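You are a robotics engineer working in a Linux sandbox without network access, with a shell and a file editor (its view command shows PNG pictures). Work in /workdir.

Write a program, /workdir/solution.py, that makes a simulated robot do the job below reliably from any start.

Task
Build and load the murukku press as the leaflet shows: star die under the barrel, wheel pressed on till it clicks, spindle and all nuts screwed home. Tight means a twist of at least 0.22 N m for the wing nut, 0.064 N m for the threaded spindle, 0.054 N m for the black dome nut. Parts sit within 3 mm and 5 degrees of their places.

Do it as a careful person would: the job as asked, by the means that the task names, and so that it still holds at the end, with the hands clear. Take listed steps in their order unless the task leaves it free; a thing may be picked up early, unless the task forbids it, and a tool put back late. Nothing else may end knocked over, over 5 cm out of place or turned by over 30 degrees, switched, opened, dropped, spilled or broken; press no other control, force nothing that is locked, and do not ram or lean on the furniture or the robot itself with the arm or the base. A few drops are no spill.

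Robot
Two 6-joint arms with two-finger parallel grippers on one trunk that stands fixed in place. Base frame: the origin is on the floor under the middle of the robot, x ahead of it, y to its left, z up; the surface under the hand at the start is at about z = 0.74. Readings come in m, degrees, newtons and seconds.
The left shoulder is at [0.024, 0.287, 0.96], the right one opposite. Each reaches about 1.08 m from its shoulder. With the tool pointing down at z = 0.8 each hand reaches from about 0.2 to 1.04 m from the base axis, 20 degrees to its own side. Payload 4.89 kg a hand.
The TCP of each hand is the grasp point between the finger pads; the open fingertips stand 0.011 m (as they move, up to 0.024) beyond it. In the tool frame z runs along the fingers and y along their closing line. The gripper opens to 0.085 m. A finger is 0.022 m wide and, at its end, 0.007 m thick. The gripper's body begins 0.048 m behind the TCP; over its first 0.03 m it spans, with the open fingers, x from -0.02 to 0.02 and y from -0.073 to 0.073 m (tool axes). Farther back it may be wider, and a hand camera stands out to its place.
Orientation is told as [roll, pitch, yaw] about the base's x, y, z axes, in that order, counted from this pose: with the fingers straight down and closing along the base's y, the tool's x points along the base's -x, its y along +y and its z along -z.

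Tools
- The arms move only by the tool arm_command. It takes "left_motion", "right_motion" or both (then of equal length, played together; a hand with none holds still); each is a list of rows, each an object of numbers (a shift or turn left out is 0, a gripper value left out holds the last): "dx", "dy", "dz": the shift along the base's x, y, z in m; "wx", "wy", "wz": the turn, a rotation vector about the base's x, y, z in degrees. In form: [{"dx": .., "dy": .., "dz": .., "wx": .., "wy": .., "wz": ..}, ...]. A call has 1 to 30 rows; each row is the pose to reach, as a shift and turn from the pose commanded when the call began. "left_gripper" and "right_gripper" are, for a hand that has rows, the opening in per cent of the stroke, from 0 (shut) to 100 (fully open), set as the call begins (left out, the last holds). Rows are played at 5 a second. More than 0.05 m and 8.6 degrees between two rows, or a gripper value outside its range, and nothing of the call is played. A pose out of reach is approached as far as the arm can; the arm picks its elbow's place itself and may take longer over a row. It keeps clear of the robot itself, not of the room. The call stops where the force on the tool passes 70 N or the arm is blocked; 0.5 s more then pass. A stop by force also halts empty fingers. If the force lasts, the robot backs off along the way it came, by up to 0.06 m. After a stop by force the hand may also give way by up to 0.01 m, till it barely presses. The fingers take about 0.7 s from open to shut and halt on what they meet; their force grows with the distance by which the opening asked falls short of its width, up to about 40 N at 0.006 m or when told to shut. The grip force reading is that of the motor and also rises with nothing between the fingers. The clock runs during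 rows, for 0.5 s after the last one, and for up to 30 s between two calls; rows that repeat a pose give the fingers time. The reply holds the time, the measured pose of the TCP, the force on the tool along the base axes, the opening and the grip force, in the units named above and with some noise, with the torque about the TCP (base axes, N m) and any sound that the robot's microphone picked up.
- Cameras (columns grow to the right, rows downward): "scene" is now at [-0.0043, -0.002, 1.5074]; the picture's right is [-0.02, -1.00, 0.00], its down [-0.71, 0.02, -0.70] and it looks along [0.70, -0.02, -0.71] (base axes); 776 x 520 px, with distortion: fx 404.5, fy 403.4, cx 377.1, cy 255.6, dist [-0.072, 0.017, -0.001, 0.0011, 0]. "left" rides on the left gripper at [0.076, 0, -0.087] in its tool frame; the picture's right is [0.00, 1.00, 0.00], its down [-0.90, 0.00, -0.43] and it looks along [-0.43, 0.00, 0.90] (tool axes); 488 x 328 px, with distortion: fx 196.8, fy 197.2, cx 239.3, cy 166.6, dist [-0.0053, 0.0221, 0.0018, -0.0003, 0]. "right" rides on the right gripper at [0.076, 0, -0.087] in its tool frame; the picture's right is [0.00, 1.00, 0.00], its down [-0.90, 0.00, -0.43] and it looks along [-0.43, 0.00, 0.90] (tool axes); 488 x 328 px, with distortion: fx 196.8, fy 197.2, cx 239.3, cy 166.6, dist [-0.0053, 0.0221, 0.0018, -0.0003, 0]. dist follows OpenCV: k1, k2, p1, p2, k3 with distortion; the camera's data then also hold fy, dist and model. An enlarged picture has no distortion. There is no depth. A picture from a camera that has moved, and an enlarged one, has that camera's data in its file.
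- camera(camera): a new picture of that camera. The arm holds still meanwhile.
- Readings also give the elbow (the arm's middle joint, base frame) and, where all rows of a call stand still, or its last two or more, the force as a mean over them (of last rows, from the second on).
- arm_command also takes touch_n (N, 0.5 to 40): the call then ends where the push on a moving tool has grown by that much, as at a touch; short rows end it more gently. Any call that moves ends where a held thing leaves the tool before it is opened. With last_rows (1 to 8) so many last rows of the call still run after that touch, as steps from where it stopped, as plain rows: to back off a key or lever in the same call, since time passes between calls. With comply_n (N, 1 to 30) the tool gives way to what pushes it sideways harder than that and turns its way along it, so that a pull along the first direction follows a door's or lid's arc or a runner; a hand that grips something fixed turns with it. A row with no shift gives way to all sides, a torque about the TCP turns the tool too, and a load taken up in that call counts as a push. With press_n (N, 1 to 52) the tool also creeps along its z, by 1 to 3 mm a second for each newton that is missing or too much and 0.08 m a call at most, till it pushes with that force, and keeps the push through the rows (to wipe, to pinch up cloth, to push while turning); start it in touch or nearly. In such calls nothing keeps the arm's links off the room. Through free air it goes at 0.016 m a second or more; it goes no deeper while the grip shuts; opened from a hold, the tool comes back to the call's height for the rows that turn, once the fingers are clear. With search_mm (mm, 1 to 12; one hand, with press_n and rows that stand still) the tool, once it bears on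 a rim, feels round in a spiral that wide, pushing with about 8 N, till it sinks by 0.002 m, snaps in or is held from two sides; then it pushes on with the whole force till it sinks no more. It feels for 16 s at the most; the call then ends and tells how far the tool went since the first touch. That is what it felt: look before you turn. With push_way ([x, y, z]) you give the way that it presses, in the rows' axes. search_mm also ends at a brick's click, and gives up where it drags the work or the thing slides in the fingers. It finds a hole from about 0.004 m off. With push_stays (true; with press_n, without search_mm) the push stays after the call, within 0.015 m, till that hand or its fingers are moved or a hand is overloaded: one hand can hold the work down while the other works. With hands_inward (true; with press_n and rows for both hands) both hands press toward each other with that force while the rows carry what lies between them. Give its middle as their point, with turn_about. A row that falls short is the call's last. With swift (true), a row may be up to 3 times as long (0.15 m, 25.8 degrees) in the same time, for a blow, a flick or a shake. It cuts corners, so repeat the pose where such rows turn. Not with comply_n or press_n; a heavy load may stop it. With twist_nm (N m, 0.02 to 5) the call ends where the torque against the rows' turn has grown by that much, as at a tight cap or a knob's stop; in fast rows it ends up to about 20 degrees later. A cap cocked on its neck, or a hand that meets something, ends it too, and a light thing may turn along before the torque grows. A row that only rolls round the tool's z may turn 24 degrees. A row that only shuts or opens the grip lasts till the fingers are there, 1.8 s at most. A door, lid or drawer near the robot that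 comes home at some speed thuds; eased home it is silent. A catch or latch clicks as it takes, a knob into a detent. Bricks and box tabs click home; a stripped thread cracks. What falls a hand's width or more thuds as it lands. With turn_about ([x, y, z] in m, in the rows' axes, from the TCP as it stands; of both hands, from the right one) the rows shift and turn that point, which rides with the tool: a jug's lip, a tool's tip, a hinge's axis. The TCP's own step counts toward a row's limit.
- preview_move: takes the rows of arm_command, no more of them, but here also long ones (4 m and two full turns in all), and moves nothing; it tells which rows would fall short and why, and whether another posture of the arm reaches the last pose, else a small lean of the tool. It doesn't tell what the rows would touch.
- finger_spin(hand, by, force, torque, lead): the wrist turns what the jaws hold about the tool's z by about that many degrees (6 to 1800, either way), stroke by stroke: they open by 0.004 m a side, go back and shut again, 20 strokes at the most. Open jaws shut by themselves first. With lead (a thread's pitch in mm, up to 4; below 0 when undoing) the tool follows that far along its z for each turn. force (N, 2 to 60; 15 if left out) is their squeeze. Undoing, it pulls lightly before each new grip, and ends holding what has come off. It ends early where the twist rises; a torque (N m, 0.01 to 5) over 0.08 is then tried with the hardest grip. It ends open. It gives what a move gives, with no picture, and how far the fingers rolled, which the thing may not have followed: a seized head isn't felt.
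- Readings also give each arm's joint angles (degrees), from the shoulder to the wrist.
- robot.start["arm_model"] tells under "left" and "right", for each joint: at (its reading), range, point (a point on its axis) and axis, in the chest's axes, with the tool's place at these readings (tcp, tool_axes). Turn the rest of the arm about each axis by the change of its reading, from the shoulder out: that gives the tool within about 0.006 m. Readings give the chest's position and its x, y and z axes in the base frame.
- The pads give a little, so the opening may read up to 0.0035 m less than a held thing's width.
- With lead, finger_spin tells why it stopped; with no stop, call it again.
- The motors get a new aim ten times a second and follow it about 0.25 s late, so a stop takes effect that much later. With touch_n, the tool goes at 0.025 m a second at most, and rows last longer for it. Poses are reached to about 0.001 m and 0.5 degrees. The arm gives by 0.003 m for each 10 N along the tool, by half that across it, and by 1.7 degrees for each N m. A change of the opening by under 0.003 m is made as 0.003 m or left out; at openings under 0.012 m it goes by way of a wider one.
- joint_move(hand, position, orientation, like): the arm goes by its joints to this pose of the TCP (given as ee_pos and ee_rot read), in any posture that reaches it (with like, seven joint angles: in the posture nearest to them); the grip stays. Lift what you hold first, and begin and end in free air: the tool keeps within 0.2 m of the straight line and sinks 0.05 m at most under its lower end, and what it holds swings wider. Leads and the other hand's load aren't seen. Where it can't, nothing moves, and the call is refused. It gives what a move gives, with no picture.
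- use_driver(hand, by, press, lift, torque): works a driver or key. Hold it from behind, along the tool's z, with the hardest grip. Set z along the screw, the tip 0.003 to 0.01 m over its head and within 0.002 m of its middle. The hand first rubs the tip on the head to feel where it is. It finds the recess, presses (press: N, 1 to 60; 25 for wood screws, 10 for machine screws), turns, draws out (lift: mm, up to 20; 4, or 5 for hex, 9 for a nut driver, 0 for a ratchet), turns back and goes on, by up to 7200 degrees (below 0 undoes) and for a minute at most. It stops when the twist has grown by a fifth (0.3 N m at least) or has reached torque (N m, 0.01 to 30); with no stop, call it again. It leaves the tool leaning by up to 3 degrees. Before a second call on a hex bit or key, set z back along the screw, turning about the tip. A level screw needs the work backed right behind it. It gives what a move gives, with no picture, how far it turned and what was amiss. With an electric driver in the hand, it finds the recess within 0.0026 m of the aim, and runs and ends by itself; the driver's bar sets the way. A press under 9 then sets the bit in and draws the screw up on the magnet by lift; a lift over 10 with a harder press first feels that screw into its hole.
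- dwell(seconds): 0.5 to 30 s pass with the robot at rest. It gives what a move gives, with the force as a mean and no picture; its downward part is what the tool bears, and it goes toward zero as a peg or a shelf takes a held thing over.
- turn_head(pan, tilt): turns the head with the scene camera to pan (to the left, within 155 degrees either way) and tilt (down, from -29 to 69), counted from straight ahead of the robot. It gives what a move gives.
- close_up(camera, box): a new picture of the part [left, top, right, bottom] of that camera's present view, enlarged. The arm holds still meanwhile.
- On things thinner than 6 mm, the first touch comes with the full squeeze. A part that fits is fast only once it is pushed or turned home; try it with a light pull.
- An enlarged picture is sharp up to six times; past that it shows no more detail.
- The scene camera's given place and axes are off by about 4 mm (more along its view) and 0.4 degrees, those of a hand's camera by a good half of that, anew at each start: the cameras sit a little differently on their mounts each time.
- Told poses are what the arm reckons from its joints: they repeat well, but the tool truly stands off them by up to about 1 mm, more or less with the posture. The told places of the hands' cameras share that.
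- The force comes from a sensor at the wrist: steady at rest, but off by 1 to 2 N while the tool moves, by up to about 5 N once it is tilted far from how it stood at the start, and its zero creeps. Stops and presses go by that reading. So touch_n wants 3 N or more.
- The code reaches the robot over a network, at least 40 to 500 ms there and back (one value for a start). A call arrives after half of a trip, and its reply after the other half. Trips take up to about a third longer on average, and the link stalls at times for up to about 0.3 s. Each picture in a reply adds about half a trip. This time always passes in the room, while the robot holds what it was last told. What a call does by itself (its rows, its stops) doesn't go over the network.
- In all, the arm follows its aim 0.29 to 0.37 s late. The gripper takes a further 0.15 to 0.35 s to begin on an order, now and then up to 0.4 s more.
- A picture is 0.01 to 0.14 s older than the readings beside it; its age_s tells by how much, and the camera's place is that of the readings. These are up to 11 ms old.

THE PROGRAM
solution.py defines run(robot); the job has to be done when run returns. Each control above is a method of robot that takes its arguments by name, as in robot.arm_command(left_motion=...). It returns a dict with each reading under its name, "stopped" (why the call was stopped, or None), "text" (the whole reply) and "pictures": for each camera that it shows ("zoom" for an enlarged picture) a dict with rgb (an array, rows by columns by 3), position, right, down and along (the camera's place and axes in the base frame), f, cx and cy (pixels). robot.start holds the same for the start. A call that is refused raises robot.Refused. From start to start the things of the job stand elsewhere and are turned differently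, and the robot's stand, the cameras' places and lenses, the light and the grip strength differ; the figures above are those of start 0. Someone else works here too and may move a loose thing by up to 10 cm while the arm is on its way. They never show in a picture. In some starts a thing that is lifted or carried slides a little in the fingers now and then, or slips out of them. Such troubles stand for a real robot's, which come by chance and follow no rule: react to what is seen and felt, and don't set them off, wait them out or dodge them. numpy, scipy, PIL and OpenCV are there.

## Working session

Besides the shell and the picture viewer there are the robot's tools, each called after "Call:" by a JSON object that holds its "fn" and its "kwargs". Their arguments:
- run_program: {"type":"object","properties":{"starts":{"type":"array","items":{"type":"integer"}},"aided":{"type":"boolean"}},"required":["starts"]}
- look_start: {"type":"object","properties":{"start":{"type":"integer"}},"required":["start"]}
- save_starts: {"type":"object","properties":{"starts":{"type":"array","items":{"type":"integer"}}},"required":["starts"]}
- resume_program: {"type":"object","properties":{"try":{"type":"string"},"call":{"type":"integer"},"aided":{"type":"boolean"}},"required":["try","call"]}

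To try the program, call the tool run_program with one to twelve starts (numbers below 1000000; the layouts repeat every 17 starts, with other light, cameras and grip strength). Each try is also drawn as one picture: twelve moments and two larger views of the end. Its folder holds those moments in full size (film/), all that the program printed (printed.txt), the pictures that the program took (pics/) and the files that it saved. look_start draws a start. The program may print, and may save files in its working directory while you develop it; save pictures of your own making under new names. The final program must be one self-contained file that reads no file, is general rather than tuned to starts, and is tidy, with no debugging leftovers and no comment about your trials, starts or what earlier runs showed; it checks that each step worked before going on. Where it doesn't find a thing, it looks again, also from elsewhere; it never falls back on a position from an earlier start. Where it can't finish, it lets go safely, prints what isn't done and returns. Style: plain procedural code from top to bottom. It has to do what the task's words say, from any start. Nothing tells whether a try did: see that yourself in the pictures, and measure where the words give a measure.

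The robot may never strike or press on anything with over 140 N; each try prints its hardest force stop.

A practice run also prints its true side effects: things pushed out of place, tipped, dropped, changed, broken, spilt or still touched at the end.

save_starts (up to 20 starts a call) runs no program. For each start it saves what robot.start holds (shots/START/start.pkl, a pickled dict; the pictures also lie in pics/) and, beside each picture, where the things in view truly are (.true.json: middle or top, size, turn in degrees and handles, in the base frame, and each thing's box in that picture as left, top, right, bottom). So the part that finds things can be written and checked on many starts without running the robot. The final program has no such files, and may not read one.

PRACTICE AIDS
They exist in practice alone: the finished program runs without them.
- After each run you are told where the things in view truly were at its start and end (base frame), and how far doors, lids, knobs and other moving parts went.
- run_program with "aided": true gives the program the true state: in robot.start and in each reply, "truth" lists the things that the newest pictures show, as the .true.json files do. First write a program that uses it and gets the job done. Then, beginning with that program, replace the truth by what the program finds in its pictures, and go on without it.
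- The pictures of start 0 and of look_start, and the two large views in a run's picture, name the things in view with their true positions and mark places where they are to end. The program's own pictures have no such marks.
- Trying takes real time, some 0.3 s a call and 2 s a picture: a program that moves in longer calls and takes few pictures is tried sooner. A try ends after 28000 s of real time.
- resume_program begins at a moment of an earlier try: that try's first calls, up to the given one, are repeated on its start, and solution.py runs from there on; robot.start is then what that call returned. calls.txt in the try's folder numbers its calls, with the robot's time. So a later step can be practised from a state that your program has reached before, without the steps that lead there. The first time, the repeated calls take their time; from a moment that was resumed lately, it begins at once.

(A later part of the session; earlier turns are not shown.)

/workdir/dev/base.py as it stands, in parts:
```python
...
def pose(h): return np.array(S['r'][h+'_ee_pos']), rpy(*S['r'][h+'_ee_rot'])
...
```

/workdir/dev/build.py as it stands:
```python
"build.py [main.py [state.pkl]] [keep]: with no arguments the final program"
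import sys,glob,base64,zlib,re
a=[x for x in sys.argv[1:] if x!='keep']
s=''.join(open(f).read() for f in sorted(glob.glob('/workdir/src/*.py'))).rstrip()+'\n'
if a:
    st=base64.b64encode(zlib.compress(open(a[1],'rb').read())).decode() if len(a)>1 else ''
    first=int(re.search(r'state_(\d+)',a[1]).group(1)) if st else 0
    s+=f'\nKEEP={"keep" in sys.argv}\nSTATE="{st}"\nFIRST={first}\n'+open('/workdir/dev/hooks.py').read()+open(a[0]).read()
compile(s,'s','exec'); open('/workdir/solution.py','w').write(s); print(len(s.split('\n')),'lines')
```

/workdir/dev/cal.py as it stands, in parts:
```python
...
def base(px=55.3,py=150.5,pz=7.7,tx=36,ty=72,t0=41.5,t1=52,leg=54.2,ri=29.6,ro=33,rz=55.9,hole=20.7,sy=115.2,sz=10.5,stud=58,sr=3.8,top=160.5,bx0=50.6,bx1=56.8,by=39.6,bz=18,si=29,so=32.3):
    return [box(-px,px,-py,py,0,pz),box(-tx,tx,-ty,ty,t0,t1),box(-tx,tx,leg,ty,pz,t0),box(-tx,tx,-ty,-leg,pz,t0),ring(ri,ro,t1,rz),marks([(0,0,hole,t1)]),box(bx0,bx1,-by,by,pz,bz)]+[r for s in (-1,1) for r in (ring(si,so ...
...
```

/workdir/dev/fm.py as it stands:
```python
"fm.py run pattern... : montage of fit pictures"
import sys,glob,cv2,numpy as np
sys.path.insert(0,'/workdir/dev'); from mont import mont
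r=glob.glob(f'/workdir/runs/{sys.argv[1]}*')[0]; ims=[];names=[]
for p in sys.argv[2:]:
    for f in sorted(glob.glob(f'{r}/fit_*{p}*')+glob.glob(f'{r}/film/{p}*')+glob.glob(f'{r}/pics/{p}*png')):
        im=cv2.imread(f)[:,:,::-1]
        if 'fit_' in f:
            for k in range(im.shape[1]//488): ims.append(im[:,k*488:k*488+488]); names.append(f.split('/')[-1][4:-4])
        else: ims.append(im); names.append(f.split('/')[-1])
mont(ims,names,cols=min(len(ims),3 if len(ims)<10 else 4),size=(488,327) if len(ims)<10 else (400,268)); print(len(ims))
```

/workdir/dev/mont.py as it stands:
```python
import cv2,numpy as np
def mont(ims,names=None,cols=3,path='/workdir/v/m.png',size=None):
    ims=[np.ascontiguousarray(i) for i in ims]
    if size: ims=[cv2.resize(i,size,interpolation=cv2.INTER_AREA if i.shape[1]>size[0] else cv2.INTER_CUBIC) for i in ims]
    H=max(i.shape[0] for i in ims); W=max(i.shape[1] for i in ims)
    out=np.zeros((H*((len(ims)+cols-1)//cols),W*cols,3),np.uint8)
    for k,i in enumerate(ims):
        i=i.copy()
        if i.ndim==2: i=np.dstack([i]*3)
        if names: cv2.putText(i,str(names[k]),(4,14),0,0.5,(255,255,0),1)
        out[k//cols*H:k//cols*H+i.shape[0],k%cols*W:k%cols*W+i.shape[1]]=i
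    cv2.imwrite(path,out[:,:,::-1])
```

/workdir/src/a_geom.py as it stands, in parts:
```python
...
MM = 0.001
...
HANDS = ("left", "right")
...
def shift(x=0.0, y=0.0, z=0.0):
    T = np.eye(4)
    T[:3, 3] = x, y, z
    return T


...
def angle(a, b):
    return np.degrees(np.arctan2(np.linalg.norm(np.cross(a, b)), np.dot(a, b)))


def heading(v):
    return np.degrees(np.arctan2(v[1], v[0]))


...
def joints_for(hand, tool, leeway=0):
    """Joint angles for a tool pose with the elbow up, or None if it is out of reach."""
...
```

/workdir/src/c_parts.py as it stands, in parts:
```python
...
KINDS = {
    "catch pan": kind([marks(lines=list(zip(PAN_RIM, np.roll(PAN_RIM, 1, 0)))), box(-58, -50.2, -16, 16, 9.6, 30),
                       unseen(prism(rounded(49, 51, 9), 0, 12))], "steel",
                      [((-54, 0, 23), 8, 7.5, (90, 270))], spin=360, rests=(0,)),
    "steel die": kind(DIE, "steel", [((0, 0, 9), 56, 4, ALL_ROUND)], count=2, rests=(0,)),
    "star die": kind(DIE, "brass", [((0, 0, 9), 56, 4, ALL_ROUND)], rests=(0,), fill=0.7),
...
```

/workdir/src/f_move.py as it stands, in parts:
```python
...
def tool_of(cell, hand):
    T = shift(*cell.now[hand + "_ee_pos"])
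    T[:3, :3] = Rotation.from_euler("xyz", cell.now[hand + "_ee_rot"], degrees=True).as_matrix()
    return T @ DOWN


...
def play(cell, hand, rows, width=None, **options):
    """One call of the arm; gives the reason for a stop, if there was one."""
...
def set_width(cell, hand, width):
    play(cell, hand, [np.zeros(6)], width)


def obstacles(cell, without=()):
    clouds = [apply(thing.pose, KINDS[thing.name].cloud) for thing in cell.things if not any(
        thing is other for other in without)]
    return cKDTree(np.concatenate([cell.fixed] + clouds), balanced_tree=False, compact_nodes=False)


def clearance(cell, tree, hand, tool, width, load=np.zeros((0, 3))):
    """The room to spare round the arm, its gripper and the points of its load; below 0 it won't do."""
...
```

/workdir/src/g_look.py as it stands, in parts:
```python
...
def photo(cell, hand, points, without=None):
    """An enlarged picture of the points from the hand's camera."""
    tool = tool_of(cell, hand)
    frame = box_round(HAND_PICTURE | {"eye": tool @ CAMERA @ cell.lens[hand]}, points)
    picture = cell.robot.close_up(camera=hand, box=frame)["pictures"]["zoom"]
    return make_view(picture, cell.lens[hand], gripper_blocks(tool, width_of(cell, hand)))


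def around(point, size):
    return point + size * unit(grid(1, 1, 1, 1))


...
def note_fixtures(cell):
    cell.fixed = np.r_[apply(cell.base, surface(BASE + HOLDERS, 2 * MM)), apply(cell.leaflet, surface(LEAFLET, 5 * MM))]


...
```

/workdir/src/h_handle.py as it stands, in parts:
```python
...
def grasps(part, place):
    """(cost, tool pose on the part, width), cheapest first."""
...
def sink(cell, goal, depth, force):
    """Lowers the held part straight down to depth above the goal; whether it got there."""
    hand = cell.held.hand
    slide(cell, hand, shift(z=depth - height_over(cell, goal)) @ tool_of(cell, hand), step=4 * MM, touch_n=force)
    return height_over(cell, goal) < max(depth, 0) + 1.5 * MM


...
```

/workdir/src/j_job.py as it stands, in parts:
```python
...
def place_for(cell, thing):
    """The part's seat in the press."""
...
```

Call:
{"fn": "run_program", "kwargs": {"starts": [5,3,7]}}

```text
start 5: the program ran to its end; ended at 420 s after 224 calls; force stops 0; side effects: none; picture: runs/018_start5/film.png
truly, at the start (base frame, m): catch pan middle [0.655, 0.491, 0.765], turned 71.0 degrees; brass star die middle [0.579, 0.323, 0.758], turned 16.0 degrees; spare steel die middle [0.642, 0.012, 0.758], turned -2.0 degrees; spare steel die middle [0.596, -0.337, 0.758], turned 138.0 degrees; brass barrel middle [0.884, 0.254, 0.783], turned -109.0 degrees; dough log middle [0.657, 0.205, 0.77], turned 130.0 degrees; piston middle [0.864, 0.339, 0.77], turned -120.0 degrees; green bridge bar middle [0.765, 0.345, 0.773], turned -90.0 degrees; pillar sleeve middle [0.865, -0.16, 0.794], turned -90.0 degrees; thick washer middle [0.785, -0.16, 0.763], turned -90.0 degrees; pillar sleeve middle [0.865, -0.215, 0.794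], turned -90.0 degrees; thick washer middle [0.785, -0.215, 0.763], turned -90.0 degrees; wing nut middle [0.904, -0.224, 0.76], turned -113.0 degrees; wing nut middle [0.566, -0.257, 0.75], turned 140.0 degrees; threaded spindle middle [0.895, -0.103, 0.763], turned -87.0 degrees; red hand wheel middle [0.717, -0.322, 0.761], turned 29.0 degrees
truly, at the end (base frame, m): catch pan middle [0.653, 0.406, 0.767], turned 60.0 degrees; brass star die middle [0.579, 0.323, 0.758], turned 15.0 degrees; spare steel die middle [0.642, 0.012, 0.758], turned -2.0 degrees; spare steel die middle [0.596, -0.337, 0.758], turned 138.0 degrees; brass barrel middle [0.884, 0.254, 0.783], turned -109.0 degrees; dough log middle [0.657, 0.205, 0.77], turned 130.0 degrees; piston middle [0.864, 0.339, 0.77], turned -120.0 degrees; green bridge bar middle [0.765, 0.345, 0.773], turned -90.0 degrees; pillar sleeve middle [0.865, -0.16, 0.794], turned -90.0 degrees; thick washer middle [0.785, -0.16, 0.763], turned -90.0 degrees; pillar sleeve middle [0.865, -0.215, 0.794], turned -90.0 degrees; thick washer middle [0.785, -0.215, 0.763], turned -90.0 degrees; wing nut middle [0.904, -0.224, 0.76], turned -113.0 degrees; wing nut middle [0.566, -0.257, 0.75], turned 141.0 degrees; threaded spindle middle [0.895, -0.103, 0.763], turned -87.0 degrees; red hand wheel middle [0.717, -0.322, 0.761], turned 29.0 degrees

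start 3: the program ran to its end; ended at 752 s after 410 calls; force stops 0; side effects: murukku nut0 is still touched; picture: runs/018_start3/film.png
truly, at the start (base frame, m): catch pan middle [0.588, 0.35, 0.767], turned 178.0 degrees; brass star die middle [0.549, 0.2, 0.758], turned 57.0 degrees; spare steel die middle [0.595, 0.036, 0.758], turned -178.0 degrees; spare steel die middle [0.639, -0.097, 0.758], turned -49.0 degrees; brass barrel middle [0.805, 0.37, 0.783], turned -90.0 degrees; dough log middle [0.778, 0.473, 0.759], turned 4.0 degrees; piston middle [0.809, 0.288, 0.77], turned -165.0 degrees; green bridge bar middle [0.715, 0.295, 0.773], turned -90.0 degrees; pillar sleeve middle [0.815, -0.21, 0.794], turned -90.0 degrees; thick washer middle [0.735, -0.21, 0.763], turned -90.0 degrees; pillar sleeve middle [0.815, -0.265, 0.794], turned -90.0 degrees; thick washer middle [0.735, -0.265, 0.763], turned -90.0 degrees; wing nut middle [0.85, -0.262, 0.76], turned 125.0 degrees; wing nut middle [0.776, -0.442, 0.749], turned -68.0 degrees; threaded spindle middle [0.715, -0.337, 0.763], turned -50.0 degrees; red hand wheel middle [0.65, -0.435, 0.76], turned 7.0 degrees
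truly, at the end (base frame, m): catch pan middle [0.752, -0.002, 0.775], turned -90.0 degrees; brass star die middle [0.755, 0.0, 0.81], turned 73.0 degrees; spare steel die middle [0.755, 0.116, 0.766], turned -90.0 degrees; spare steel die middle [0.755, -0.116, 0.766], turned -50.0 degrees; brass barrel middle [0.756, 0.0, 0.838], turned -91.0 degrees; dough log middle [0.756, 0.001, 0.825], turned 64.0 degrees; piston middle [0.756, 0.0, 0.861], turned -164.0 degrees; green bridge bar middle [0.754, 0.0, 0.899], turned -90.0 degrees; pillar sleeve middle [0.755, 0.058, 0.846], turned -88.0 degrees; thick washer middle [0.755, 0.058, 0.901], turned -91.0 degrees; pillar sleeve middle [0.755, -0.058, 0.846], turned -86.0 degrees; thick washer middle [0.755, -0.058, 0.901], turned -90.0 degrees; wing nut middle [0.755, 0.06, 0.928], turned -120.0 degrees; green press frame middle [0.755, 0.0, 0.833], turned -90.0 degrees; purple work board middle [0.695, 0.0, 0.76], turned -90.0 degrees; murukku press leaflet middle [1.071, 0.177, 0.873], turned -108.0 degrees

start 7: the program ran to its end; ended at 498 s after 246 calls; force stops 0; side effects: none; picture: runs/018_start7/film.png
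truly, at the start (base frame, m): catch pan middle [0.699, 0.433, 0.767], turned 127.0 degrees; brass star die middle [0.701, 0.023, 0.758], turned -141.0 degrees; spare steel die middle [0.677, 0.24, 0.758], turned -105.0 degrees; spare steel die middle [0.885, -0.437, 0.756], turned -6.0 degrees; brass barrel middle [0.92, 0.401, 0.783], turned -153.0 degrees; dough log middle [0.842, 0.428, 0.77], turned 172.0 degrees; piston middle [0.915, 0.294, 0.77], turned 48.0 degrees; green bridge bar middle [0.815, 0.295, 0.773], turned -90.0 degrees; pillar sleeve middle [0.915, -0.21, 0.794], turned -90.0 degrees; thick washer middle [0.835, -0.21, 0.763], turned -90.0 degrees; pillar sleeve middle [0.915, -0.265, 0.794], turned -90.0 degrees; thick washer middle [0.835, -0.265, 0.763], turned -90.0 degrees; wing nut middle [0.733, -0.046, 0.76], turned -177.0 degrees; wing nut middle [0.641, -0.229, 0.76], turned -23.0 degrees; threaded spindle middle [0.979, -0.407, 0.756], turned 16.0 degrees; red hand wheel middle [0.681, -0.441, 0.758], turned 63.0 degrees
truly, at the end (base frame, m): catch pan middle [0.718, -0.131, 0.767], turned 119.0 degrees; brass star die middle [0.701, 0.023, 0.758], turned -141.0 degrees; spare steel die middle [0.677, 0.24, 0.758], turned -105.0 degrees; spare steel die middle [0.885, -0.438, 0.755], turned -6.0 degrees; brass barrel middle [0.92, 0.401, 0.783], turned -153.0 degrees; dough log middle [0.842, 0.428, 0.77], turned 172.0 degrees; piston middle [0.915, 0.294, 0.77], turned 48.0 degrees; green bridge bar middle [0.815, 0.295, 0.773], turned -90.0 degrees; pillar sleeve middle [0.915, -0.21, 0.794], turned -90.0 degrees; thick washer middle [0.835, -0.21, 0.763], turned -90.0 degrees; pillar sleeve middle [0.915, -0.265, 0.794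], turned -90.0 degrees; thick washer middle [0.835, -0.265, 0.763], turned -90.0 degrees; wing nut middle [0.733, -0.046, 0.76], turned -177.0 degrees; wing nut middle [0.641, -0.229, 0.76], turned -23.0 degrees; threaded spindle middle [0.98, -0.408, 0.756], turned -26.0 degrees; red hand wheel middle [0.681, -0.441, 0.758], turned 63.0 degrees
```

```bash
cd /workdir; for r in runs/018*; do echo $r; W=200 dev/lg ${r#runs/} | grep "TROUBLE\|seated [TF]\|search_mm\|Error\|Trouble\|plan \|=====" | grep -v "=====\|seated True"; done
```

```text
runs/018_start3
[36|73s] plan left 0.18 [-164.8 400.5 40. ] tilt 179.6 dir -23 yaw 178 -> [-62. 0. 48.6] tilt 180.0 dir -3 yaw -90
[61|123s] plan left 0.63 [-116.2 -97.2 25.3] tilt 179.9 dir 122 yaw 136 -> [ 0. -115.5 33.3] tilt 180.0 dir -3 yaw 135
[84|173s] plan left 0.68 [-160.3 35.6 25.4] tilt 179.8 dir 63 yaw 137 -> [ 0. 115.5 33.3] tilt 180.0 dir -3 yaw -135
[105|218s] plan left 0.77 [-205.2 200.5 24.4] tilt 178.8 dir 52 yaw 105 -> [ 0. -0. 77.4] tilt 180.0 dir -3 yaw 120
[125|256s] plan left 0.00 [ 50.6 370.5 61.7] tilt 179.6 dir 128 yaw 135 -> [ 0.2 0.6 116.8] tilt 180.0 dir -3 yaw 135
[164|315s] setdown plan left 2.52 [ 25.6 451.6 16.3] tilt 125.1 dir 94 yaw 94 -> [-144.7 188.1 39.4] tilt 145.0 dir -60 yaw 120
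[180|346s] plan left 0.39 [-139.3 180.1 42.3] tilt 179.6 dir 22 yaw 165 -> [ 0.7 0.9 97.4] tilt 180.0 dir -3 yaw 165
[201|376s] plan left 0.21 [ 54.2 288.5 52. ] tilt 179.8 dir -10 yaw 165 -> [ 0.7 0.9 142.6] tilt 180.0 dir -3 yaw 165
[223|413s] plan right 0.44 [ 60.4 -210.3 85.9] tilt 179.8 dir 41 yaw -150 -> [ 0. 58. 140.2] tilt 180.0 dir -3 yaw -150
[244|449s] plan right 0.41 [ 60.3 -265.5 85.8] tilt 179.9 dir 1 yaw -150 -> [ 0. -58. 140.2] tilt 180.0 dir -3 yaw -150
[266|490s] plan left 0.03 [-40. 295.3 36.3] tilt 179.0 dir 5 yaw 90 -> [ 0. 0. 162.4] tilt 180.0 dir -3 yaw 90
[288|533s] plan right 0.71 [ -20.4 -210.2 32.5] tilt 179.2 dir 9 yaw 180 -> [ 0. 58. 171.2] tilt 180.0 dir -3 yaw -180
[308|566s] plan right 0.68 [ -20.4 -265.2 32.5] tilt 179.4 dir -4 yaw 180 -> [ 0. -58. 171.2] tilt 180.0 dir -3 yaw -180
[329|596s] TROUBLE there is no way to take the wing nut
[337|608s] setdown plan right 4.70 [ 100.2 -258.8 27. ] tilt 166.1 dir -145 yaw -145 -> [-144.9 94.1 28. ] tilt 166.1 dir -41 yaw -40
[355|647s] setdown plan left 4.74 [-149.7 99. 24.5] tilt 139.0 dir -37 yaw 142 -> [-176.4 165.1 24.8] tilt 130.0 dir 120 yaw 120
[371|675s] setdown plan left 0.50 [-184.6 181. 33.2] tilt 178.9 dir -46 yaw 121 -> [-140. 90. 34.7] tilt 180.0 dir -3 yaw 120
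[387|700s] plan right 0.74 [-140.4 91.5 27.5] tilt 179.4 dir -8 yaw -151 -> [ 0. 58. 182.7] tilt 180.0 dir -3 yaw -165
[394|717s] TROUBLE the fingers don't hold the wing nut
[400|729s] plan right 0.71 [-148.3 102.1 27.8] tilt 179.7 dir 59 yaw -127 -> [ 0. 58. 182.7] tilt 180.0 dir -3 yaw -120
runs/018_start5
[36|86s] setdown plan left 0.03 [-102.9 428.4 39.9] tilt 172.7 dir -87 yaw -108 -> [-108.2 333. 40.7] tilt 180.0 dir -89 yaw -120
[52|116s] setdown plan left 0.01 [-107.8 332.3 39.1] tilt 179.1 dir -65 yaw -120 -> [-108.2 333. 40.7] tilt 180.0 dir -89 yaw -120
[68|145s] setdown plan left 0.01 [-107.9 332.9 40.7] tilt 179.6 dir 41 yaw -120 -> [-108.2 333. 40.7] tilt 180.0 dir -89 yaw -120
[84|173s] setdown plan left 0.01 [-107.2 332. 40.9] tilt 179.5 dir 44 yaw -120 -> [-108.2 333. 40.7] tilt 180.0 dir -89 yaw -120
[96|195s] TROUBLE there is no way to take the catch pan
[100|201s] setdown plan left 0.01 [-107.3 331.7 38.9] tilt 179.7 dir -172 yaw -120 -> [-108.2 333. 40.7] tilt 180.0 dir -89 yaw -120
[116|229s] setdown plan left 0.01 [-107.1 332.4 39.9] tilt 179.1 dir -118 yaw -120 -> [-108.2 333. 40.7] tilt 180.0 dir -89 yaw -120
[132|258s] setdown plan left 0.01 [-107.9 332.6 40.7] tilt 179.6 dir 42 yaw -120 -> [-108.2 333. 40.7] tilt 180.0 dir -89 yaw -120
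[148|285s] setdown plan left 0.01 [-107.6 332.3 40.6] tilt 179.5 dir 40 yaw -120 -> [-108.2 333. 40.7] tilt 180.0 dir -89 yaw -120
[160|308s] TROUBLE there is no way to take the catch pan
[164|314s] setdown plan left 0.01 [-107.6 332. 40.8] tilt 179.5 dir 38 yaw -120 -> [-108.2 333. 40.7] tilt 180.0 dir -89 yaw -120
[180|342s] setdown plan left 0.01 [-107.2 333.9 40.6] tilt 179.6 dir 39 yaw -120 -> [-108.2 333. 40.7] tilt 180.0 dir -89 yaw -120
[196|369s] setdown plan left 0.01 [-107.8 332.6 40.8] tilt 179.5 dir 36 yaw -120 -> [-108.2 333. 40.7] tilt 180.0 dir -89 yaw -120
[212|397s] setdown plan left 0.01 [-107.3 333.2 38.8] tilt 179.5 dir -46 yaw -120 -> [-108.2 333. 40.7] tilt 180.0 dir -89 yaw -120
[224|420s] TROUBLE there is no way to take the catch pan
runs/018_start7
[36|66s] setdown plan left 0.05 [-116.2 466.1 32.5] tilt 168.8 dir -90 yaw 127 -> [ -93.2 -108. 40.7] tilt 180.0 dir -86 yaw 120
[53|102s] setdown plan left 0.00 [ -94.1 -106.3 39.5] tilt 180.0 dir 88 yaw 120 -> [ -93.2 -108. 40.7] tilt 180.0 dir -86 yaw 120
[71|140s] setdown plan left 0.00 [ -92.7 -105.7 36.9] tilt 179.5 dir -53 yaw 120 -> [ -93.2 -108. 40.7] tilt 180.0 dir -86 yaw 120
[89|177s] setdown plan left 0.00 [ -93.7 -106.3 39.4] tilt 179.9 dir 4 yaw 120 -> [ -93.2 -108. 40.7] tilt 180.0 dir -86 yaw 120
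[102|202s] TROUBLE there is no way to take the catch pan
[107|214s] setdown plan left 0.00 [ -93.8 -107.7 37.4] tilt 179.1 dir 165 yaw 120 -> [ -93.2 -108. 40.7] tilt 180.0 dir -86 yaw 120
[125|251s] setdown plan left 0.00 [ -93.7 -106.8 39.3] tilt 179.9 dir 34 yaw 120 -> [ -93.2 -108. 40.7] tilt 180.0 dir -86 yaw 120
[143|288s] setdown plan left 0.00 [ -93.8 -107. 39.3] tilt 179.9 dir 24 yaw 120 -> [ -93.2 -108. 40.7] tilt 180.0 dir -86 yaw 120
[161|325s] setdown plan left 0.00 [ -93. -107.6 39.3] tilt 179.9 dir 102 yaw 120 -> [ -93.2 -108. 40.7] tilt 180.0 dir -86 yaw 120
[174|351s] TROUBLE there is no way to take the catch pan
[179|362s] setdown plan left 0.00 [ -92.7 -108.7 37.7] tilt 179.1 dir 160 yaw 121 -> [ -93.2 -108. 40.7] tilt 180.0 dir -86 yaw 120
[197|399s] setdown plan left 0.00 [ -92.6 -108.4 39.6] tilt 179.9 dir 4 yaw 120 -> [ -93.2 -108. 40.7] tilt 180.0 dir -86 yaw 120
[215|436s] setdown plan left 0.00 [ -93.5 -107.6 39.3] tilt 179.9 dir -1 yaw 120 -> [ -93.2 -108. 40.7] tilt 180.0 dir -86 yaw 120
[233|473s] setdown plan left 0.00 [ -92.9 -106.7 38.2] tilt 179.3 dir 33 yaw 120 -> [ -93.2 -108. 40.7] tilt 180.0 dir -86 yaw 120
[246|498s] TROUBLE there is no way to take the catch pan
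```

```bash
cd /workdir && for r in runs/018*; do echo $r; ls -l --time-style=full-iso $r/*.pkl $r/log.txt $r/pics/* | awk '{print substr($7,1,8), $9}' | sort | sed -n '1p;$p'; ls $r/pics/*.png | wc -l; done; ls -l --time-style=full-iso runs/018_start3/*.pkl | awk '{print substr($7,1,8), $9}'
cat >> dev/lib.py <<'E'
def L(*a): print(*a)
def load(path):
    c=SimpleNamespace(**pickle.load(open(glob.glob('/workdir/runs/'+path)[0],'rb'))); note_fixtures(c); return c
def rel(c,T):
    R=inverse(c.base)@T
    return f"{(R[:3,3]*1000).round(1)} tilt {angle(R[:3,2],Z):.1f} dir {heading(R[:3,2]):.0f} yaw {heading(R[:3,0]):.0f}"
E
cat > /tmp/a.py <<'E'
exec(open('/workdir/dev/lib.py').read())
for s in (5,7):
    c=load(f'018_start{s}/state*ready.pkl'); print(c.base[:3,3],rel(c,c.leaflet))
    for t in c.things: print('  ',t.name,rel(c,t.pose))
    th=[t for t in c.things if t.name=='catch pan'][0]; pl=place_for(c,th); tree=obstacles(c,[th])
    for cost,g,w in grasps(KINDS[th.name],pl)[:2]:
        for h in HANDS: print(h,[round(clearance(c,tree,h,shift(*st)@pl.pose@g,w)/MM,1) for st in pl.way_in])
E
python3 /tmp/a.py
```

```text
runs/018_start3
00:00:00 runs/018_start3/pics/000_left.json
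21:38:33 runs/018_start3/state_0410_nutover.pkl
150
runs/018_start5
00:00:00 runs/018_start5/pics/000_left.json
21:33:04 runs/018_start5/log.txt
83
runs/018_start7
00:00:00 runs/018_start7/pics/000_left.json
21:33:29 runs/018_start7/log.txt
83
21:27:16 runs/018_start3/state_0032_ready.pkl
21:27:59 runs/018_start3/state_0056_catchpan.pkl
21:28:51 runs/018_start3/state_0080_steeldie.pkl
21:29:49 runs/018_start3/state_0101_steeldie.pkl
21:30:28 runs/018_start3/state_0121_stardie.pkl
21:31:02 runs/018_start3/state_0142_barrel.pkl
21:32:25 runs/018_start3/state_0197_dough.pkl
21:32:55 runs/018_start3/state_0218_piston.pkl
21:33:35 runs/018_start3/state_0240_sleeve.pkl
21:34:13 runs/018_start3/state_0261_sleeve.pkl
21:34:52 runs/018_start3/state_0283_bridge.pkl
21:35:29 runs/018_start3/state_0304_washer.pkl
21:35:59 runs/018_start3/state_0325_washer.pkl
21:38:33 runs/018_start3/state_0410_nutover.pkl
[0.8055 0.05   0.7517] [216.3 217.5  -9.9] tilt 31.1 dir 1 yaw 1
   sleeve [  60.  -210.3   -1.6] tilt 0.3 dir 154 yaw -0
   sleeve [  60.1 -265.4   -1.6] tilt 0.2 dir 170 yaw -0
   bridge [-39.8 294.8   9.6] tilt 0.2 dir 136 yaw -0
   washer [ -20.4 -210.4    8.5] tilt 0.1 dir -143 yaw -0
   washer [ -20.3 -265.3    8.5] tilt 0.0 dir -155 yaw -0
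   catch pan [-153.2  440.    -3.7] tilt 1.7 dir 120 yaw -18
   barrel [ 78.5 203.9   0.3] tilt 0.4 dir -155 yaw 0
   wheel [ -88.2 -372.4   -0.9] tilt 1.2 dir 171 yaw 59
   dough [-147.6  154.9   -4.2] tilt 0.3 dir 132 yaw 0
   steel die [-209.  -386.9   -6. ] tilt 5.7 dir -42 yaw 0
   steel die [-162.8  -37.8   -2.9] tilt 1.1 dir -142 yaw 0
   star die [-225.9  272.6   -0.3] tilt 1.7 dir 30 yaw 0
   piston [ 59.4 288.7  -0.4] tilt 0.1 dir 155 yaw 0
   spindle [  45.8 -178.9   14.9] tilt 90.7 dir 31 yaw 121
   dome nut [-144.4   25.    -1.5] tilt 0.7 dir -156 yaw 0
   wing nut [-244.3 -315.6   -4.8] tilt 82.2 dir 57 yaw 145
   wing nut [ 107.6 -279.5    7. ] tilt 91.0 dir 152 yaw -118
left [20.0, np.float64(7.9), np.float64(7.9)]
right [20.0, np.float64(7.9), np.float64(7.9)]
left [20.0, np.float64(7.9), np.float64(7.9)]
right [20.0, np.float64(7.9), np.float64(7.9)]
[ 0.8549 -0.0003  0.753 ] [198.4 209.2  -5.3] tilt 34.5 dir -15 yaw -17
   sleeve [  57.  -208.     1.5] tilt 0.3 dir 172 yaw -0
   sleeve [  59.9 -263.6    1.2] tilt 0.2 dir 172 yaw -0
   bridge [-40.3 294.1   9.7] tilt 0.2 dir -145 yaw 0
   washer [ -21.8 -209.    11.2] tilt 0.0 dir -179 yaw -0
   washer [ -21.2 -263.9   10.8] tilt 0.0 dir -145 yaw -0
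   catch pan [-158.1  429.6   -0.4] tilt 1.2 dir -53 yaw -58
   barrel [ 62.3 400.6   3.3] tilt 1.4 dir 171 yaw 0
   wheel [-173.3 -438.9   -3.9] tilt 14.2 dir -90 yaw 93
   dough [-15.3 427.3   4.3] tilt 2.2 dir -171 yaw 0
   steel die [-177.3  238.3   -2.4] tilt 2.4 dir 160 yaw 0
   steel die [  29.1 -434.4   -1.4] tilt 19.8 dir -88 yaw 0
   star die [-153.1   21.1   -1.7] tilt 2.7 dir 93 yaw 0
   piston [ 60.1 293.8  -0.9] tilt 0.8 dir -146 yaw 0
   spindle [  80.4 -431.1   15.2] tilt 99.7 dir 33 yaw 123
   dome nut [-163.  -214.    -2.5] tilt 0.6 dir 158 yaw 0
   wing nut [-209.8 -220.2    6.9] tilt 89.0 dir -115 yaw -25
   wing nut [-122.8  -56.5    9.9] tilt 89.8 dir 91 yaw -179
left [20.0, np.float64(7.9), np.float64(7.9)]
right [20.0, np.float64(7.9), np.float64(7.9)]
left [20.0, np.float64(7.9), np.float64(7.9)]
right [20.0, np.float64(7.9), np.float64(7.9)]
```

```bash
cd /workdir && W=250 dev/lg 018_start3 "^.325" | grep -v "touch_n': 5\|base off"; python3 dev/fm.py 018_start3 0329 0391 0393 0407 0410
```

```text
[325|591s] locate seated washer [ -0.5 -57.6 147.6] tilt 0.5 dir -178 yaw -0 share 0.79 moved 0.7mm 0.5deg 0.1s
[325|591s] seated True
[329|596s] locate inspect wing nut [ 30.3 -437.6 -1.4] tilt 100.1 dir -152 yaw -58 share 0.46 moved 15.0mm 100.1deg 2.6s
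[329|596s] TROUBLE there is no way to take the wing nut
[333|602s] locate inspect wing nut [ 30.8 -437.4 -4.1] tilt 98.2 dir -152 yaw -60 share 0.42 moved 12.8mm 98.2deg 2.4s
[337|608s] locate inspect wing nut [ 86.9 -268.1 7.2] tilt 88.9 dir 35 yaw 125 share 0.76 moved 12.0mm 88.9deg 2.3s
[337|608s] setdown plan right 4.70 [ 100.2 -258.8 27. ] tilt 166.1 dir -145 yaw -145 -> [-144.9 94.1 28. ] tilt 166.1 dir -41 yaw -40
[339|614s] locate pick wing nut [ 86.2 -267.9 7.2] tilt 88.8 dir 35 yaw 125 share 0.71 moved 0.7mm 0.2deg 0.0s
[341|617s] > arm r 1 {'gripper': 0.0} [ 99.1 -258. 27.5] [-0.2 13.9 34.7] F [ 1.9 -0.1 0.6] T [ 0.07 0.29 -0.06] w 36.3 32.6 
[342|619s] locate in_fingers wing nut [ 85.6 -267.3 6. ] tilt 89.3 dir 35 yaw 125 share 0.68 moved 1.4mm 0.6deg 0.0s
[345|628s] locate in_fingers wing nut [-134.7 84.6 40.7] tilt 87.5 dir 140 yaw -130 share 0.53 moved 3.5mm 1.7deg 0.0s
[345|628s] slid 0.91 [-2.54 0.16 0.85] [ 0.13 -2.1 -0.1 ]
[347|630s] > arm r 4 {'touch_n': 4} [-143.5 93.6 28.3] [ 0.6 16.1 140.1] F [ 0.8 -0.8 0.1] T [0.15 0.11 0.02] w 36.3 32.8 
[348|632s] > arm r 1 {'gripper': 50.356} [-143.6 93.6 28.3] [ 0.3 16.5 140. ] F [ 0.5 -0.8 0.3] T [0.14 0.06 0.03] w 43.3 0.1 
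[355|647s] locate inspect wing nut [-129.7 83.9 7.6] tilt 91.0 dir 142 yaw -128 share 0.76 moved 14.2mm 90.9deg 1.3s
[355|647s] setdown plan left 4.74 [-149.7 99. 24.5] tilt 139.0 dir -37 yaw 142 -> [-176.4 165.1 24.8] tilt 130.0 dir 120 yaw 120
[357|653s] locate pick wing nut [-128.5 82.7 7.9] tilt 91.0 dir 143 yaw -127 share 0.75 moved 1.8mm 0.2deg 0.0s
[359|656s] > arm l 1 {'gripper': 0.0} [-148.2 97.6 24.3] [ 0.1 -41.1 -37.7] F [-0.1 2.2 1.4] T [-0.19 0.06 -0.24] w 36.3 32.9 
[360|658s] locate in_fingers wing nut [-126.9 81.3 7.7] tilt 91.7 dir 143 yaw -127 share 0.73 moved 2.1mm 0.5deg 0.0s
[363|664s] locate in_fingers wing nut [-185.8 180.9 33.3] tilt 0.5 dir -125 yaw -149 share 0.77 moved 1.8mm 0.4deg 0.0s
[363|664s] slid 0.18 [ 0.43 -0.15 -0.14] [ 0.2 0.69 -0.02]
[365|666s] > arm l 4 {'touch_n': 4} [-176.7 165.7 22.9] [ -0.2 50.3 -60.1] F [-0.4 -0.2 -0.7] T [ 0.06 0.09 -0.08] w 36.3 32.8 
[366|668s] > arm l 1 {'gripper': 50.356} [-176.6 165.6 23. ] [ -0.2 50.3 -60.1] F [-0.3 -0.4 -0.7] T [ 0.04 0.07 -0.1 ] w 43.3 0.1 
[371|675s] locate inspect wing nut [-184.2 180.5 -1.5] tilt 1.1 dir 134 yaw 31 share 0.69 moved 1.6mm 1.0deg 1.4s
[371|675s] setdown plan left 0.50 [-184.6 181. 33.2] tilt 178.9 dir -46 yaw 121 -> [-140. 90. 34.7] tilt 180.0 dir -3 yaw 120
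[373|680s] locate pick wing nut [-184.6 179.3 -1.5] tilt 0.9 dir 128 yaw 31 share 0.69 moved 1.2mm 0.2deg 0.0s
[375|683s] > arm l 1 {'gripper': 0.0} [-183.9 180.2 33.9] [ 0.1 -0.6 -59.3] F [-0.3 0.9 0.6] T [-0.13 -0.05 0.01] w 36.3 32.9 
[376|685s] locate in_fingers wing nut [-183.2 178.9 -3.1] tilt 0.9 dir 140 yaw 31 share 0.66 moved 2.0mm 0.2deg 0.0s
[379|688s] locate in_fingers wing nut [-140.1 88.1 33.6] tilt 0.6 dir -122 yaw 30 share 0.67 moved 2.1mm 0.6deg 0.0s
[379|688s] slid 0.33 [-0.24 0.25 -0.01] [-0.03 0.54 -0.03]
[381|691s] > arm l 4 {'touch_n': 4} [-140.2 90.2 34. ] [ -0.1 0.3 -60.3] F [0.4 0.7 0.8] T [-0.09 0.03 0.01] w 36.3 32.7 
[382|692s] > arm l 1 {'gripper': 50.356} [-140.2 90.2 34.1] [ -0.1 0.3 -60.3] F [0.5 0.7 1.1] T [-0.08 0.04 0.03] w 43.3 0.0 
[387|700s] locate inspect wing nut [-140.1 91.4 -0.1] tilt 0.6 dir 172 yaw 29 share 0.71 moved 1.5mm 0.6deg 1.4s
[387|700s] plan right 0.74 [-140.4 91.5 27.5] tilt 179.4 dir -8 yaw -151 -> [ 0. 58. 182.7] tilt 180.0 dir -3 yaw -165
[390|711s] locate pick wing nut [-141.6 90.7 -0.1] tilt 1.3 dir -165 yaw 30 share 0.66 moved 1.6mm 0.8deg 0.1s
[392|714s] > arm r 1 {'gripper': 0.0} [-142.3 89.5 27.8] [-0.2 -1.3 29.8] F [ 0.8 -0.7 1.2] T [ 0.09 0.13 -0.01] w 15.9 33.1 
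[393|715s] locate in_fingers wing nut [-140.5 90.9 -2.1] tilt 1.4 dir -163 yaw 30 share 0.70 moved 2.3mm 0.1deg 0.0s
[394|715s] > arm r 6 {} [-141.6 91.7 62.8] [-0.2 -1.3 29.8] F [ 0.9 -0.2 0.2] T [ 0.05 0.14 -0.03] w 0.0 25.0 stopped in row 6 (right hand): the held thing left the tool
[394|717s] TROUBLE the fingers don't hold the wing nut
[395|717s] > arm r 1 {'gripper': 28.013} [-141.6 91.7 62.8] [-0.2 -1.3 29.8] F [ 1. -0.4 0.1] T [ 0.07 0.15 -0.03] w 24.1 0.0 
[400|729s] locate inspect wing nut [-148.2 102.2 0.2] tilt 0.3 dir -121 yaw 53 share 0.70 moved 13.3mm 0.3deg 1.4s
[400|729s] plan right 0.71 [-148.3 102.1 27.8] tilt 179.7 dir 59 yaw -127 -> [ 0. 58. 182.7] tilt 180.0 dir -3 yaw -120
[403|740s] locate pick wing nut [-149.7 101.3 0.2] tilt 1.2 dir -98 yaw 53 share 0.67 moved 1.7mm 0.9deg 0.1s
[405|743s] > arm r 1 {'gripper': 0.0} [-149.6 100.5 28.7] [ 0.3 -0.8 52.9] F [ 1.1 -1.2 0.9] T [0.17 0.17 0. ] w 15.9 33.1 
[406|744s] locate in_fingers wing nut [-149.3 102.1 -1.8] tilt 1.4 dir -126 yaw 53 share 0.68 moved 2.2mm 0.4deg 0.0s
[409|750s] locate in_fingers wing nut [ 0.1 59.2 193. ] tilt 1.1 dir -141 yaw 60 share 0.60 moved 2.6mm 0.8deg 0.0s
[409|750s] slid 0.44 [-0.85 -0.03 -0.01] [ 0.13 -0.36 0.4 ]
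3
```

View /workdir/v/m.png

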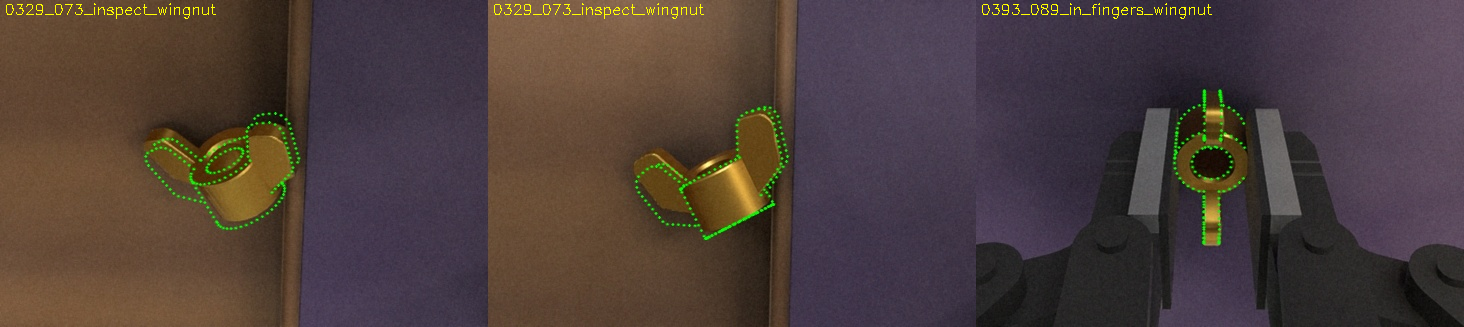

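```bash
cd /workdir && cat > dev/x1.py <<'E'
def twist(cell,hand,axis,deg,step=20,**o):
    n=int(abs(deg)/step+0.999)
    rows=[(0,0,0,0,0,a) for a in np.linspace(0,deg,n+1)[1:]]
    return play(cell,hand,rows,**o)
def dev_main(cell):
    plan=cell.held; hand=plan.hand; goal=plan.goal
    def st(t=''): L(t,'nut',rel(tool_of(cell,hand)@inverse(plan.grasp)),cell.now[hand+'_joint angles'][-1],[l for l in cell.now['text'].split('\n') if 'allow' in l])
    st()
    q=joints_for(hand,tool_of(cell,hand)); L(q)
    twist(cell,hand,0,q[5]+165); st('wound')
    sink(cell,goal,-3*MM,4); st('touch')
    photo(cell,hand,around(goal[:3,3],0.035))
    for i in range(3):
        twist(cell,hand,0,-90,10,press_n=5,twist_nm=0.15); st()
    photo(cell,hand,around(goal[:3,3],0.035))
    for k in range(4):
        set_width(cell,hand,0.048); photo(cell,hand,around(goal[:3,3],0.035))
        twist(cell,hand,0,180); set_width(cell,hand,0); st('regrip')
        stop=twist(cell,hand,0,-180,15,press_n=5,twist_nm=0.15); st()
        if stop: break
    for i in range(3):
        twist(cell,hand,0,-5,2); cell.now=cell.robot.dwell(seconds=0.5); st()
    photo(cell,hand,around(goal[:3,3],0.035))
E
python3 dev/build.py dev/x1.py runs/018_start3/state_0410_nutover.pkl
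```

```text
1448 lines
```

Call:
{"fn": "resume_program", "kwargs": {"try": "018_start3", "call": 410}}

```text
start 3: the program ran to its end; ended at 806 s after 34 calls; force stops 0; side effects: murukku nut0 is still touched; picture: runs/019_start3/film.png
truly, at the start (base frame, m): catch pan middle [0.588, 0.35, 0.767], turned 178.0 degrees; brass star die middle [0.549, 0.2, 0.758], turned 57.0 degrees; spare steel die middle [0.595, 0.036, 0.758], turned -178.0 degrees; spare steel die middle [0.639, -0.097, 0.758], turned -49.0 degrees; brass barrel middle [0.805, 0.37, 0.783], turned -90.0 degrees; dough log middle [0.778, 0.473, 0.759], turned 4.0 degrees; piston middle [0.809, 0.288, 0.77], turned -165.0 degrees; green bridge bar middle [0.715, 0.295, 0.773], turned -90.0 degrees; pillar sleeve middle [0.815, -0.21, 0.794], turned -90.0 degrees; thick washer middle [0.735, -0.21, 0.763], turned -90.0 degrees; pillar sleeve middle [0.815, -0.265, 0.794], turned -90.0 degrees; thick washer middle [0.735, -0.265, 0.763], turned -90.0 degrees; wing nut middle [0.85, -0.262, 0.76], turned 125.0 degrees; wing nut middle [0.776, -0.442, 0.749], turned -68.0 degrees; threaded spindle middle [0.715, -0.337, 0.763], turned -50.0 degrees; red hand wheel middle [0.65, -0.435, 0.76], turned 7.0 degrees
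truly, at the end (base frame, m): catch pan middle [0.751, -0.001, 0.775], turned -90.0 degrees; brass star die middle [0.755, 0.001, 0.81], turned 73.0 degrees; spare steel die middle [0.755, 0.116, 0.766], turned -90.0 degrees; spare steel die middle [0.755, -0.115, 0.766], turned -50.0 degrees; brass barrel middle [0.755, 0.001, 0.838], turned -91.0 degrees; dough log middle [0.756, 0.001, 0.825], turned 64.0 degrees; piston middle [0.756, 0.001, 0.861], turned -164.0 degrees; green bridge bar middle [0.754, 0.0, 0.899], turned -90.0 degrees; pillar sleeve middle [0.755, 0.058, 0.846], turned -88.0 degrees; thick washer middle [0.755, 0.058, 0.901], turned -91.0 degrees; pillar sleeve middle [0.755, -0.057, 0.846], turned -86.0 degrees; thick washer middle [0.755, -0.057, 0.901], turned -90.0 degrees; wing nut middle [0.755, 0.058, 0.916], turned 87.0 degrees; green press frame middle [0.755, 0.0, 0.833], turned -90.0 degrees; purple work board middle [0.695, 0.0, 0.76], turned -90.0 degrees; murukku press leaflet middle [1.071, 0.177, 0.873], turned -108.0 degrees
```

```bash
cd /workdir; W=400 dev/lg 019; ls runs/019*/pics | grep png | tail -8
```

```text
[410|752s] nut [ -0.6 58.4 166.7] tilt 0.4 dir 36 yaw 60 -34.6 ["right joints allow a turn about the tool's z of: [210.0, -140.0]"]
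[410|752s] [ 25.47 54.01 38.84 92.25 90.18 -34.63]
[411|754s] wound nut [ -0.9 58.4 167. ] tilt 0.2 dir 159 yaw -170 -164.7 ["right joints allow a turn about the tool's z of: [340.0, -10.0]"]
[412|754s] > arm r 5 {'touch_n': 4} [ 0.6 57.9 186.8] [ 0.5 0.5 -169.3] F [ 3.1 -2.2 -0.9] T [ 0.06 0.14 -0.01] w 15.9 33.0 stopped in row 4 (right hand): TOUCH
[412|755s] touch nut [ 0.5 57.7 158.4] tilt 0.6 dir 130 yaw -169 -165.2 ["right joints allow a turn about the tool's z of: [340.0, -10.0]"]
[414|755s] > arm r 9 {'press_n': 5, 'twist_nm': 0.15} [ 0.1 57.1 186.1] [ -0.1 0.6 100.8] F [ 1.3 -6. 4.5] T [0.02 0.12 0.03] w 15.9 32.9 
[414|758s] nut [ 0. 57. 157.7] tilt 0.4 dir 122 yaw 101 -75.3 ["right joints allow a turn about the tool's z of: [250.0, -100.0]"]
[415|758s] > arm r 9 {'press_n': 5, 'twist_nm': 0.15} [ -0.5 57.7 185.6] [-0.1 0.3 10.5] F [ 0.5 -2.5 2.7] T [-0.04 0.17 0.02] w 15.9 32.6 
[415|760s] nut [ -0.5 57.7 157.2] tilt 0.1 dir 97 yaw 10 14.9 ["right joints allow a turn about the tool's z of: [160.0, -190.0]"]
[416|760s] > arm r 9 {'press_n': 5, 'twist_nm': 0.15} [ -0.2 58.2 185.3] [ 0.2 0.5 -79.3] F [ 1.7 -1.2 4. ] T [0.02 0.28 0.03] w 15.9 32.6 
[416|763s] nut [ -0.2 58.2 156.9] tilt 0.3 dir -126 yaw -79 104.6 ["right joints allow a turn about the tool's z of: [70.0, -280.0]"]
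[418|763s] > arm r 1 {'gripper': 55.701} [ -0.3 58.6 183.8] [ 0.2 0.5 -79.4] F [ 1. -0.2 -0.1] T [ 0.04 0.16 -0.02] w 47.4 0.1 
[421|767s] > arm r 1 {'gripper': 0.0} [ -0.3 59.1 183.8] [ 0.1 0.5 100.5] F [ 2.6 -0.2 0.6] T [ 0.12 0.09 -0.04] w 15.9 32.6 
[421|768s] regrip nut [ -0.5 59.1 155.4] tilt 0.3 dir 89 yaw 100 -74.9 ["right joints allow a turn about the tool's z of: [250.0, -100.0]"]
[422|768s] > arm r 12 {'press_n': 5, 'twist_nm': 0.15} [ 0.2 56.2 183. ] [ 0.2 0. -79.7] F [ 2.3 -6.5 5.2] T [0.08 0.19 0. ] w 15.9 32.9 
[422|771s] nut [ 0.2 56. 154.6] tilt 0.4 dir 143 yaw -80 105.0 ["right joints allow a turn about the tool's z of: [70.0, -280.0]"]
[423|771s] > arm r 1 {'gripper': 55.701} [ 0.2 56.2 183.1] [ 0.2 0. -79.8] F [ 1.3 -1. 0.1] T [ 0.16 0.21 -0.03] w 47.4 0.1 
[426|776s] > arm r 1 {'gripper': 0.0} [ -0.3 59.1 181. ] [ 0. 0.4 100.6] F [ 1.4 -0.2 0.9] T [ 0.05 0.13 -0.04] w 15.9 33.0 
[426|777s] regrip nut [ -0.4 59.1 152.6] tilt 0.2 dir 115 yaw 101 -75.1 ["right joints allow a turn about the tool's z of: [250.0, -100.0]"]
[427|777s] > arm r 12 {'press_n': 5, 'twist_nm': 0.15} [ 0.2 56.4 180.1] [ 0.2 0.2 -79.6] F [-0.1 -6.4 4.9] T [-0.1 0.01 0.03] w 15.9 32.9 
[427|780s] nut [ 0.2 56.3 151.7] tilt 0.3 dir 175 yaw -80 104.8 ["right joints allow a turn about the tool's z of: [70.0, -280.0]"]
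[428|780s] > arm r 1 {'gripper': 55.701} [ 0.2 56.3 180.2] [ 0.2 0.2 -79.6] F [-0.3 -0.6 -0.5] T [ 0.09 -0.02 -0.01] w 47.4 0.0 
[431|785s] > arm r 1 {'gripper': 0.0} [ -0. 58.7 177.7] [ 0.3 0.5 100.7] F [ 2.3 -0.1 0.3] T [ 0.07 0.13 -0.02] w 15.9 32.8 
[431|787s] regrip nut [ -0.3 58.6 149.3] tilt 0.4 dir 57 yaw 101 -75.2 ["right joints allow a turn about the tool's z of: [250.0, -100.0]"]
[432|787s] > arm r 12 {'press_n': 5, 'twist_nm': 0.15} [ -0.2 57. 177.1] [ 0.2 0. -79.6] F [ 1.7 -5.5 4.2] T [-0.01 0.18 0.02] w 15.9 32.6 
[432|790s] nut [ -0.2 56.8 148.7] tilt 0.4 dir 143 yaw -80 104.9 ["right joints allow a turn about the tool's z of: [70.0, -280.0]"]
[433|790s] > arm r 1 {'gripper': 55.701} [ -0.2 57. 177.1] [ 0.2 0. -79.6] F [ 1.1 -0.3 0.4] T [ 0.05 0.19 -0.01] w 47.4 0.1 
[436|794s] > arm r 1 {'gripper': 0.0} [ -0.1 58.5 175. ] [ 0. 0.4 100.5] F [ 1.2 -0.3 0. ] T [ 0.05 0.16 -0.06] w 15.9 32.9 
[436|796s] regrip nut [ -0.2 58.5 146.6] tilt 0.2 dir 115 yaw 100 -75.0 ["right joints allow a turn about the tool's z of: [250.0, -100.0]"]
[437|796s] > arm r 12 {'press_n': 5, 'twist_nm': 0.15} [ -0. 57.1 174.2] [ 0.2 0.1 -79.5] F [ 2.6 -2.9 3.8] T [-0.05 0.18 0.02] w 15.9 32.6 
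[437|799s] nut [ 0. 56.9 145.8] tilt 0.3 dir 156 yaw -80 104.9 ["right joints allow a turn about the tool's z of: [70.0, -280.0]"]
[439|801s] > dwe r 0 {'seconds': 0.5} [ -0. 57.2 174.2] [ 0.1 0.2 -84.8] F [-0.9 -6.3 4.5] T [0.06 0.15 0.03] w 15.9 32.9 
[439|802s] nut [ -0.1 57.1 145.8] tilt 0.2 dir 161 yaw -85 110.0 []
[441|803s] > dwe r 0 {'seconds': 0.5} [ -0.1 57.2 174.1] [ 0.1 0.2 -89.5] F [ 0.3 -3.4 4.4] T [0.04 0.24 0.02] w 15.9 33.1 
[441|804s] nut [ -0.2 57.1 145.7] tilt 0.2 dir 158 yaw -90 114.8 []
[443|805s] > dwe r 0 {'seconds': 0.5} [ -0.1 57.3 174.1] [ 0.1 0.2 -94.3] F [ 0. -3.6 4.1] T [0.07 0.19 0. ] w 15.9 33.3 
[443|806s] nut [ -0.2 57.2 145.7] tilt 0.2 dir 155 yaw -94 119.7 []
458_zoom.png
462_zoom.png
464_zoom.png
470_zoom.png
475_zoom.png
480_zoom.png
490_zoom.png
```

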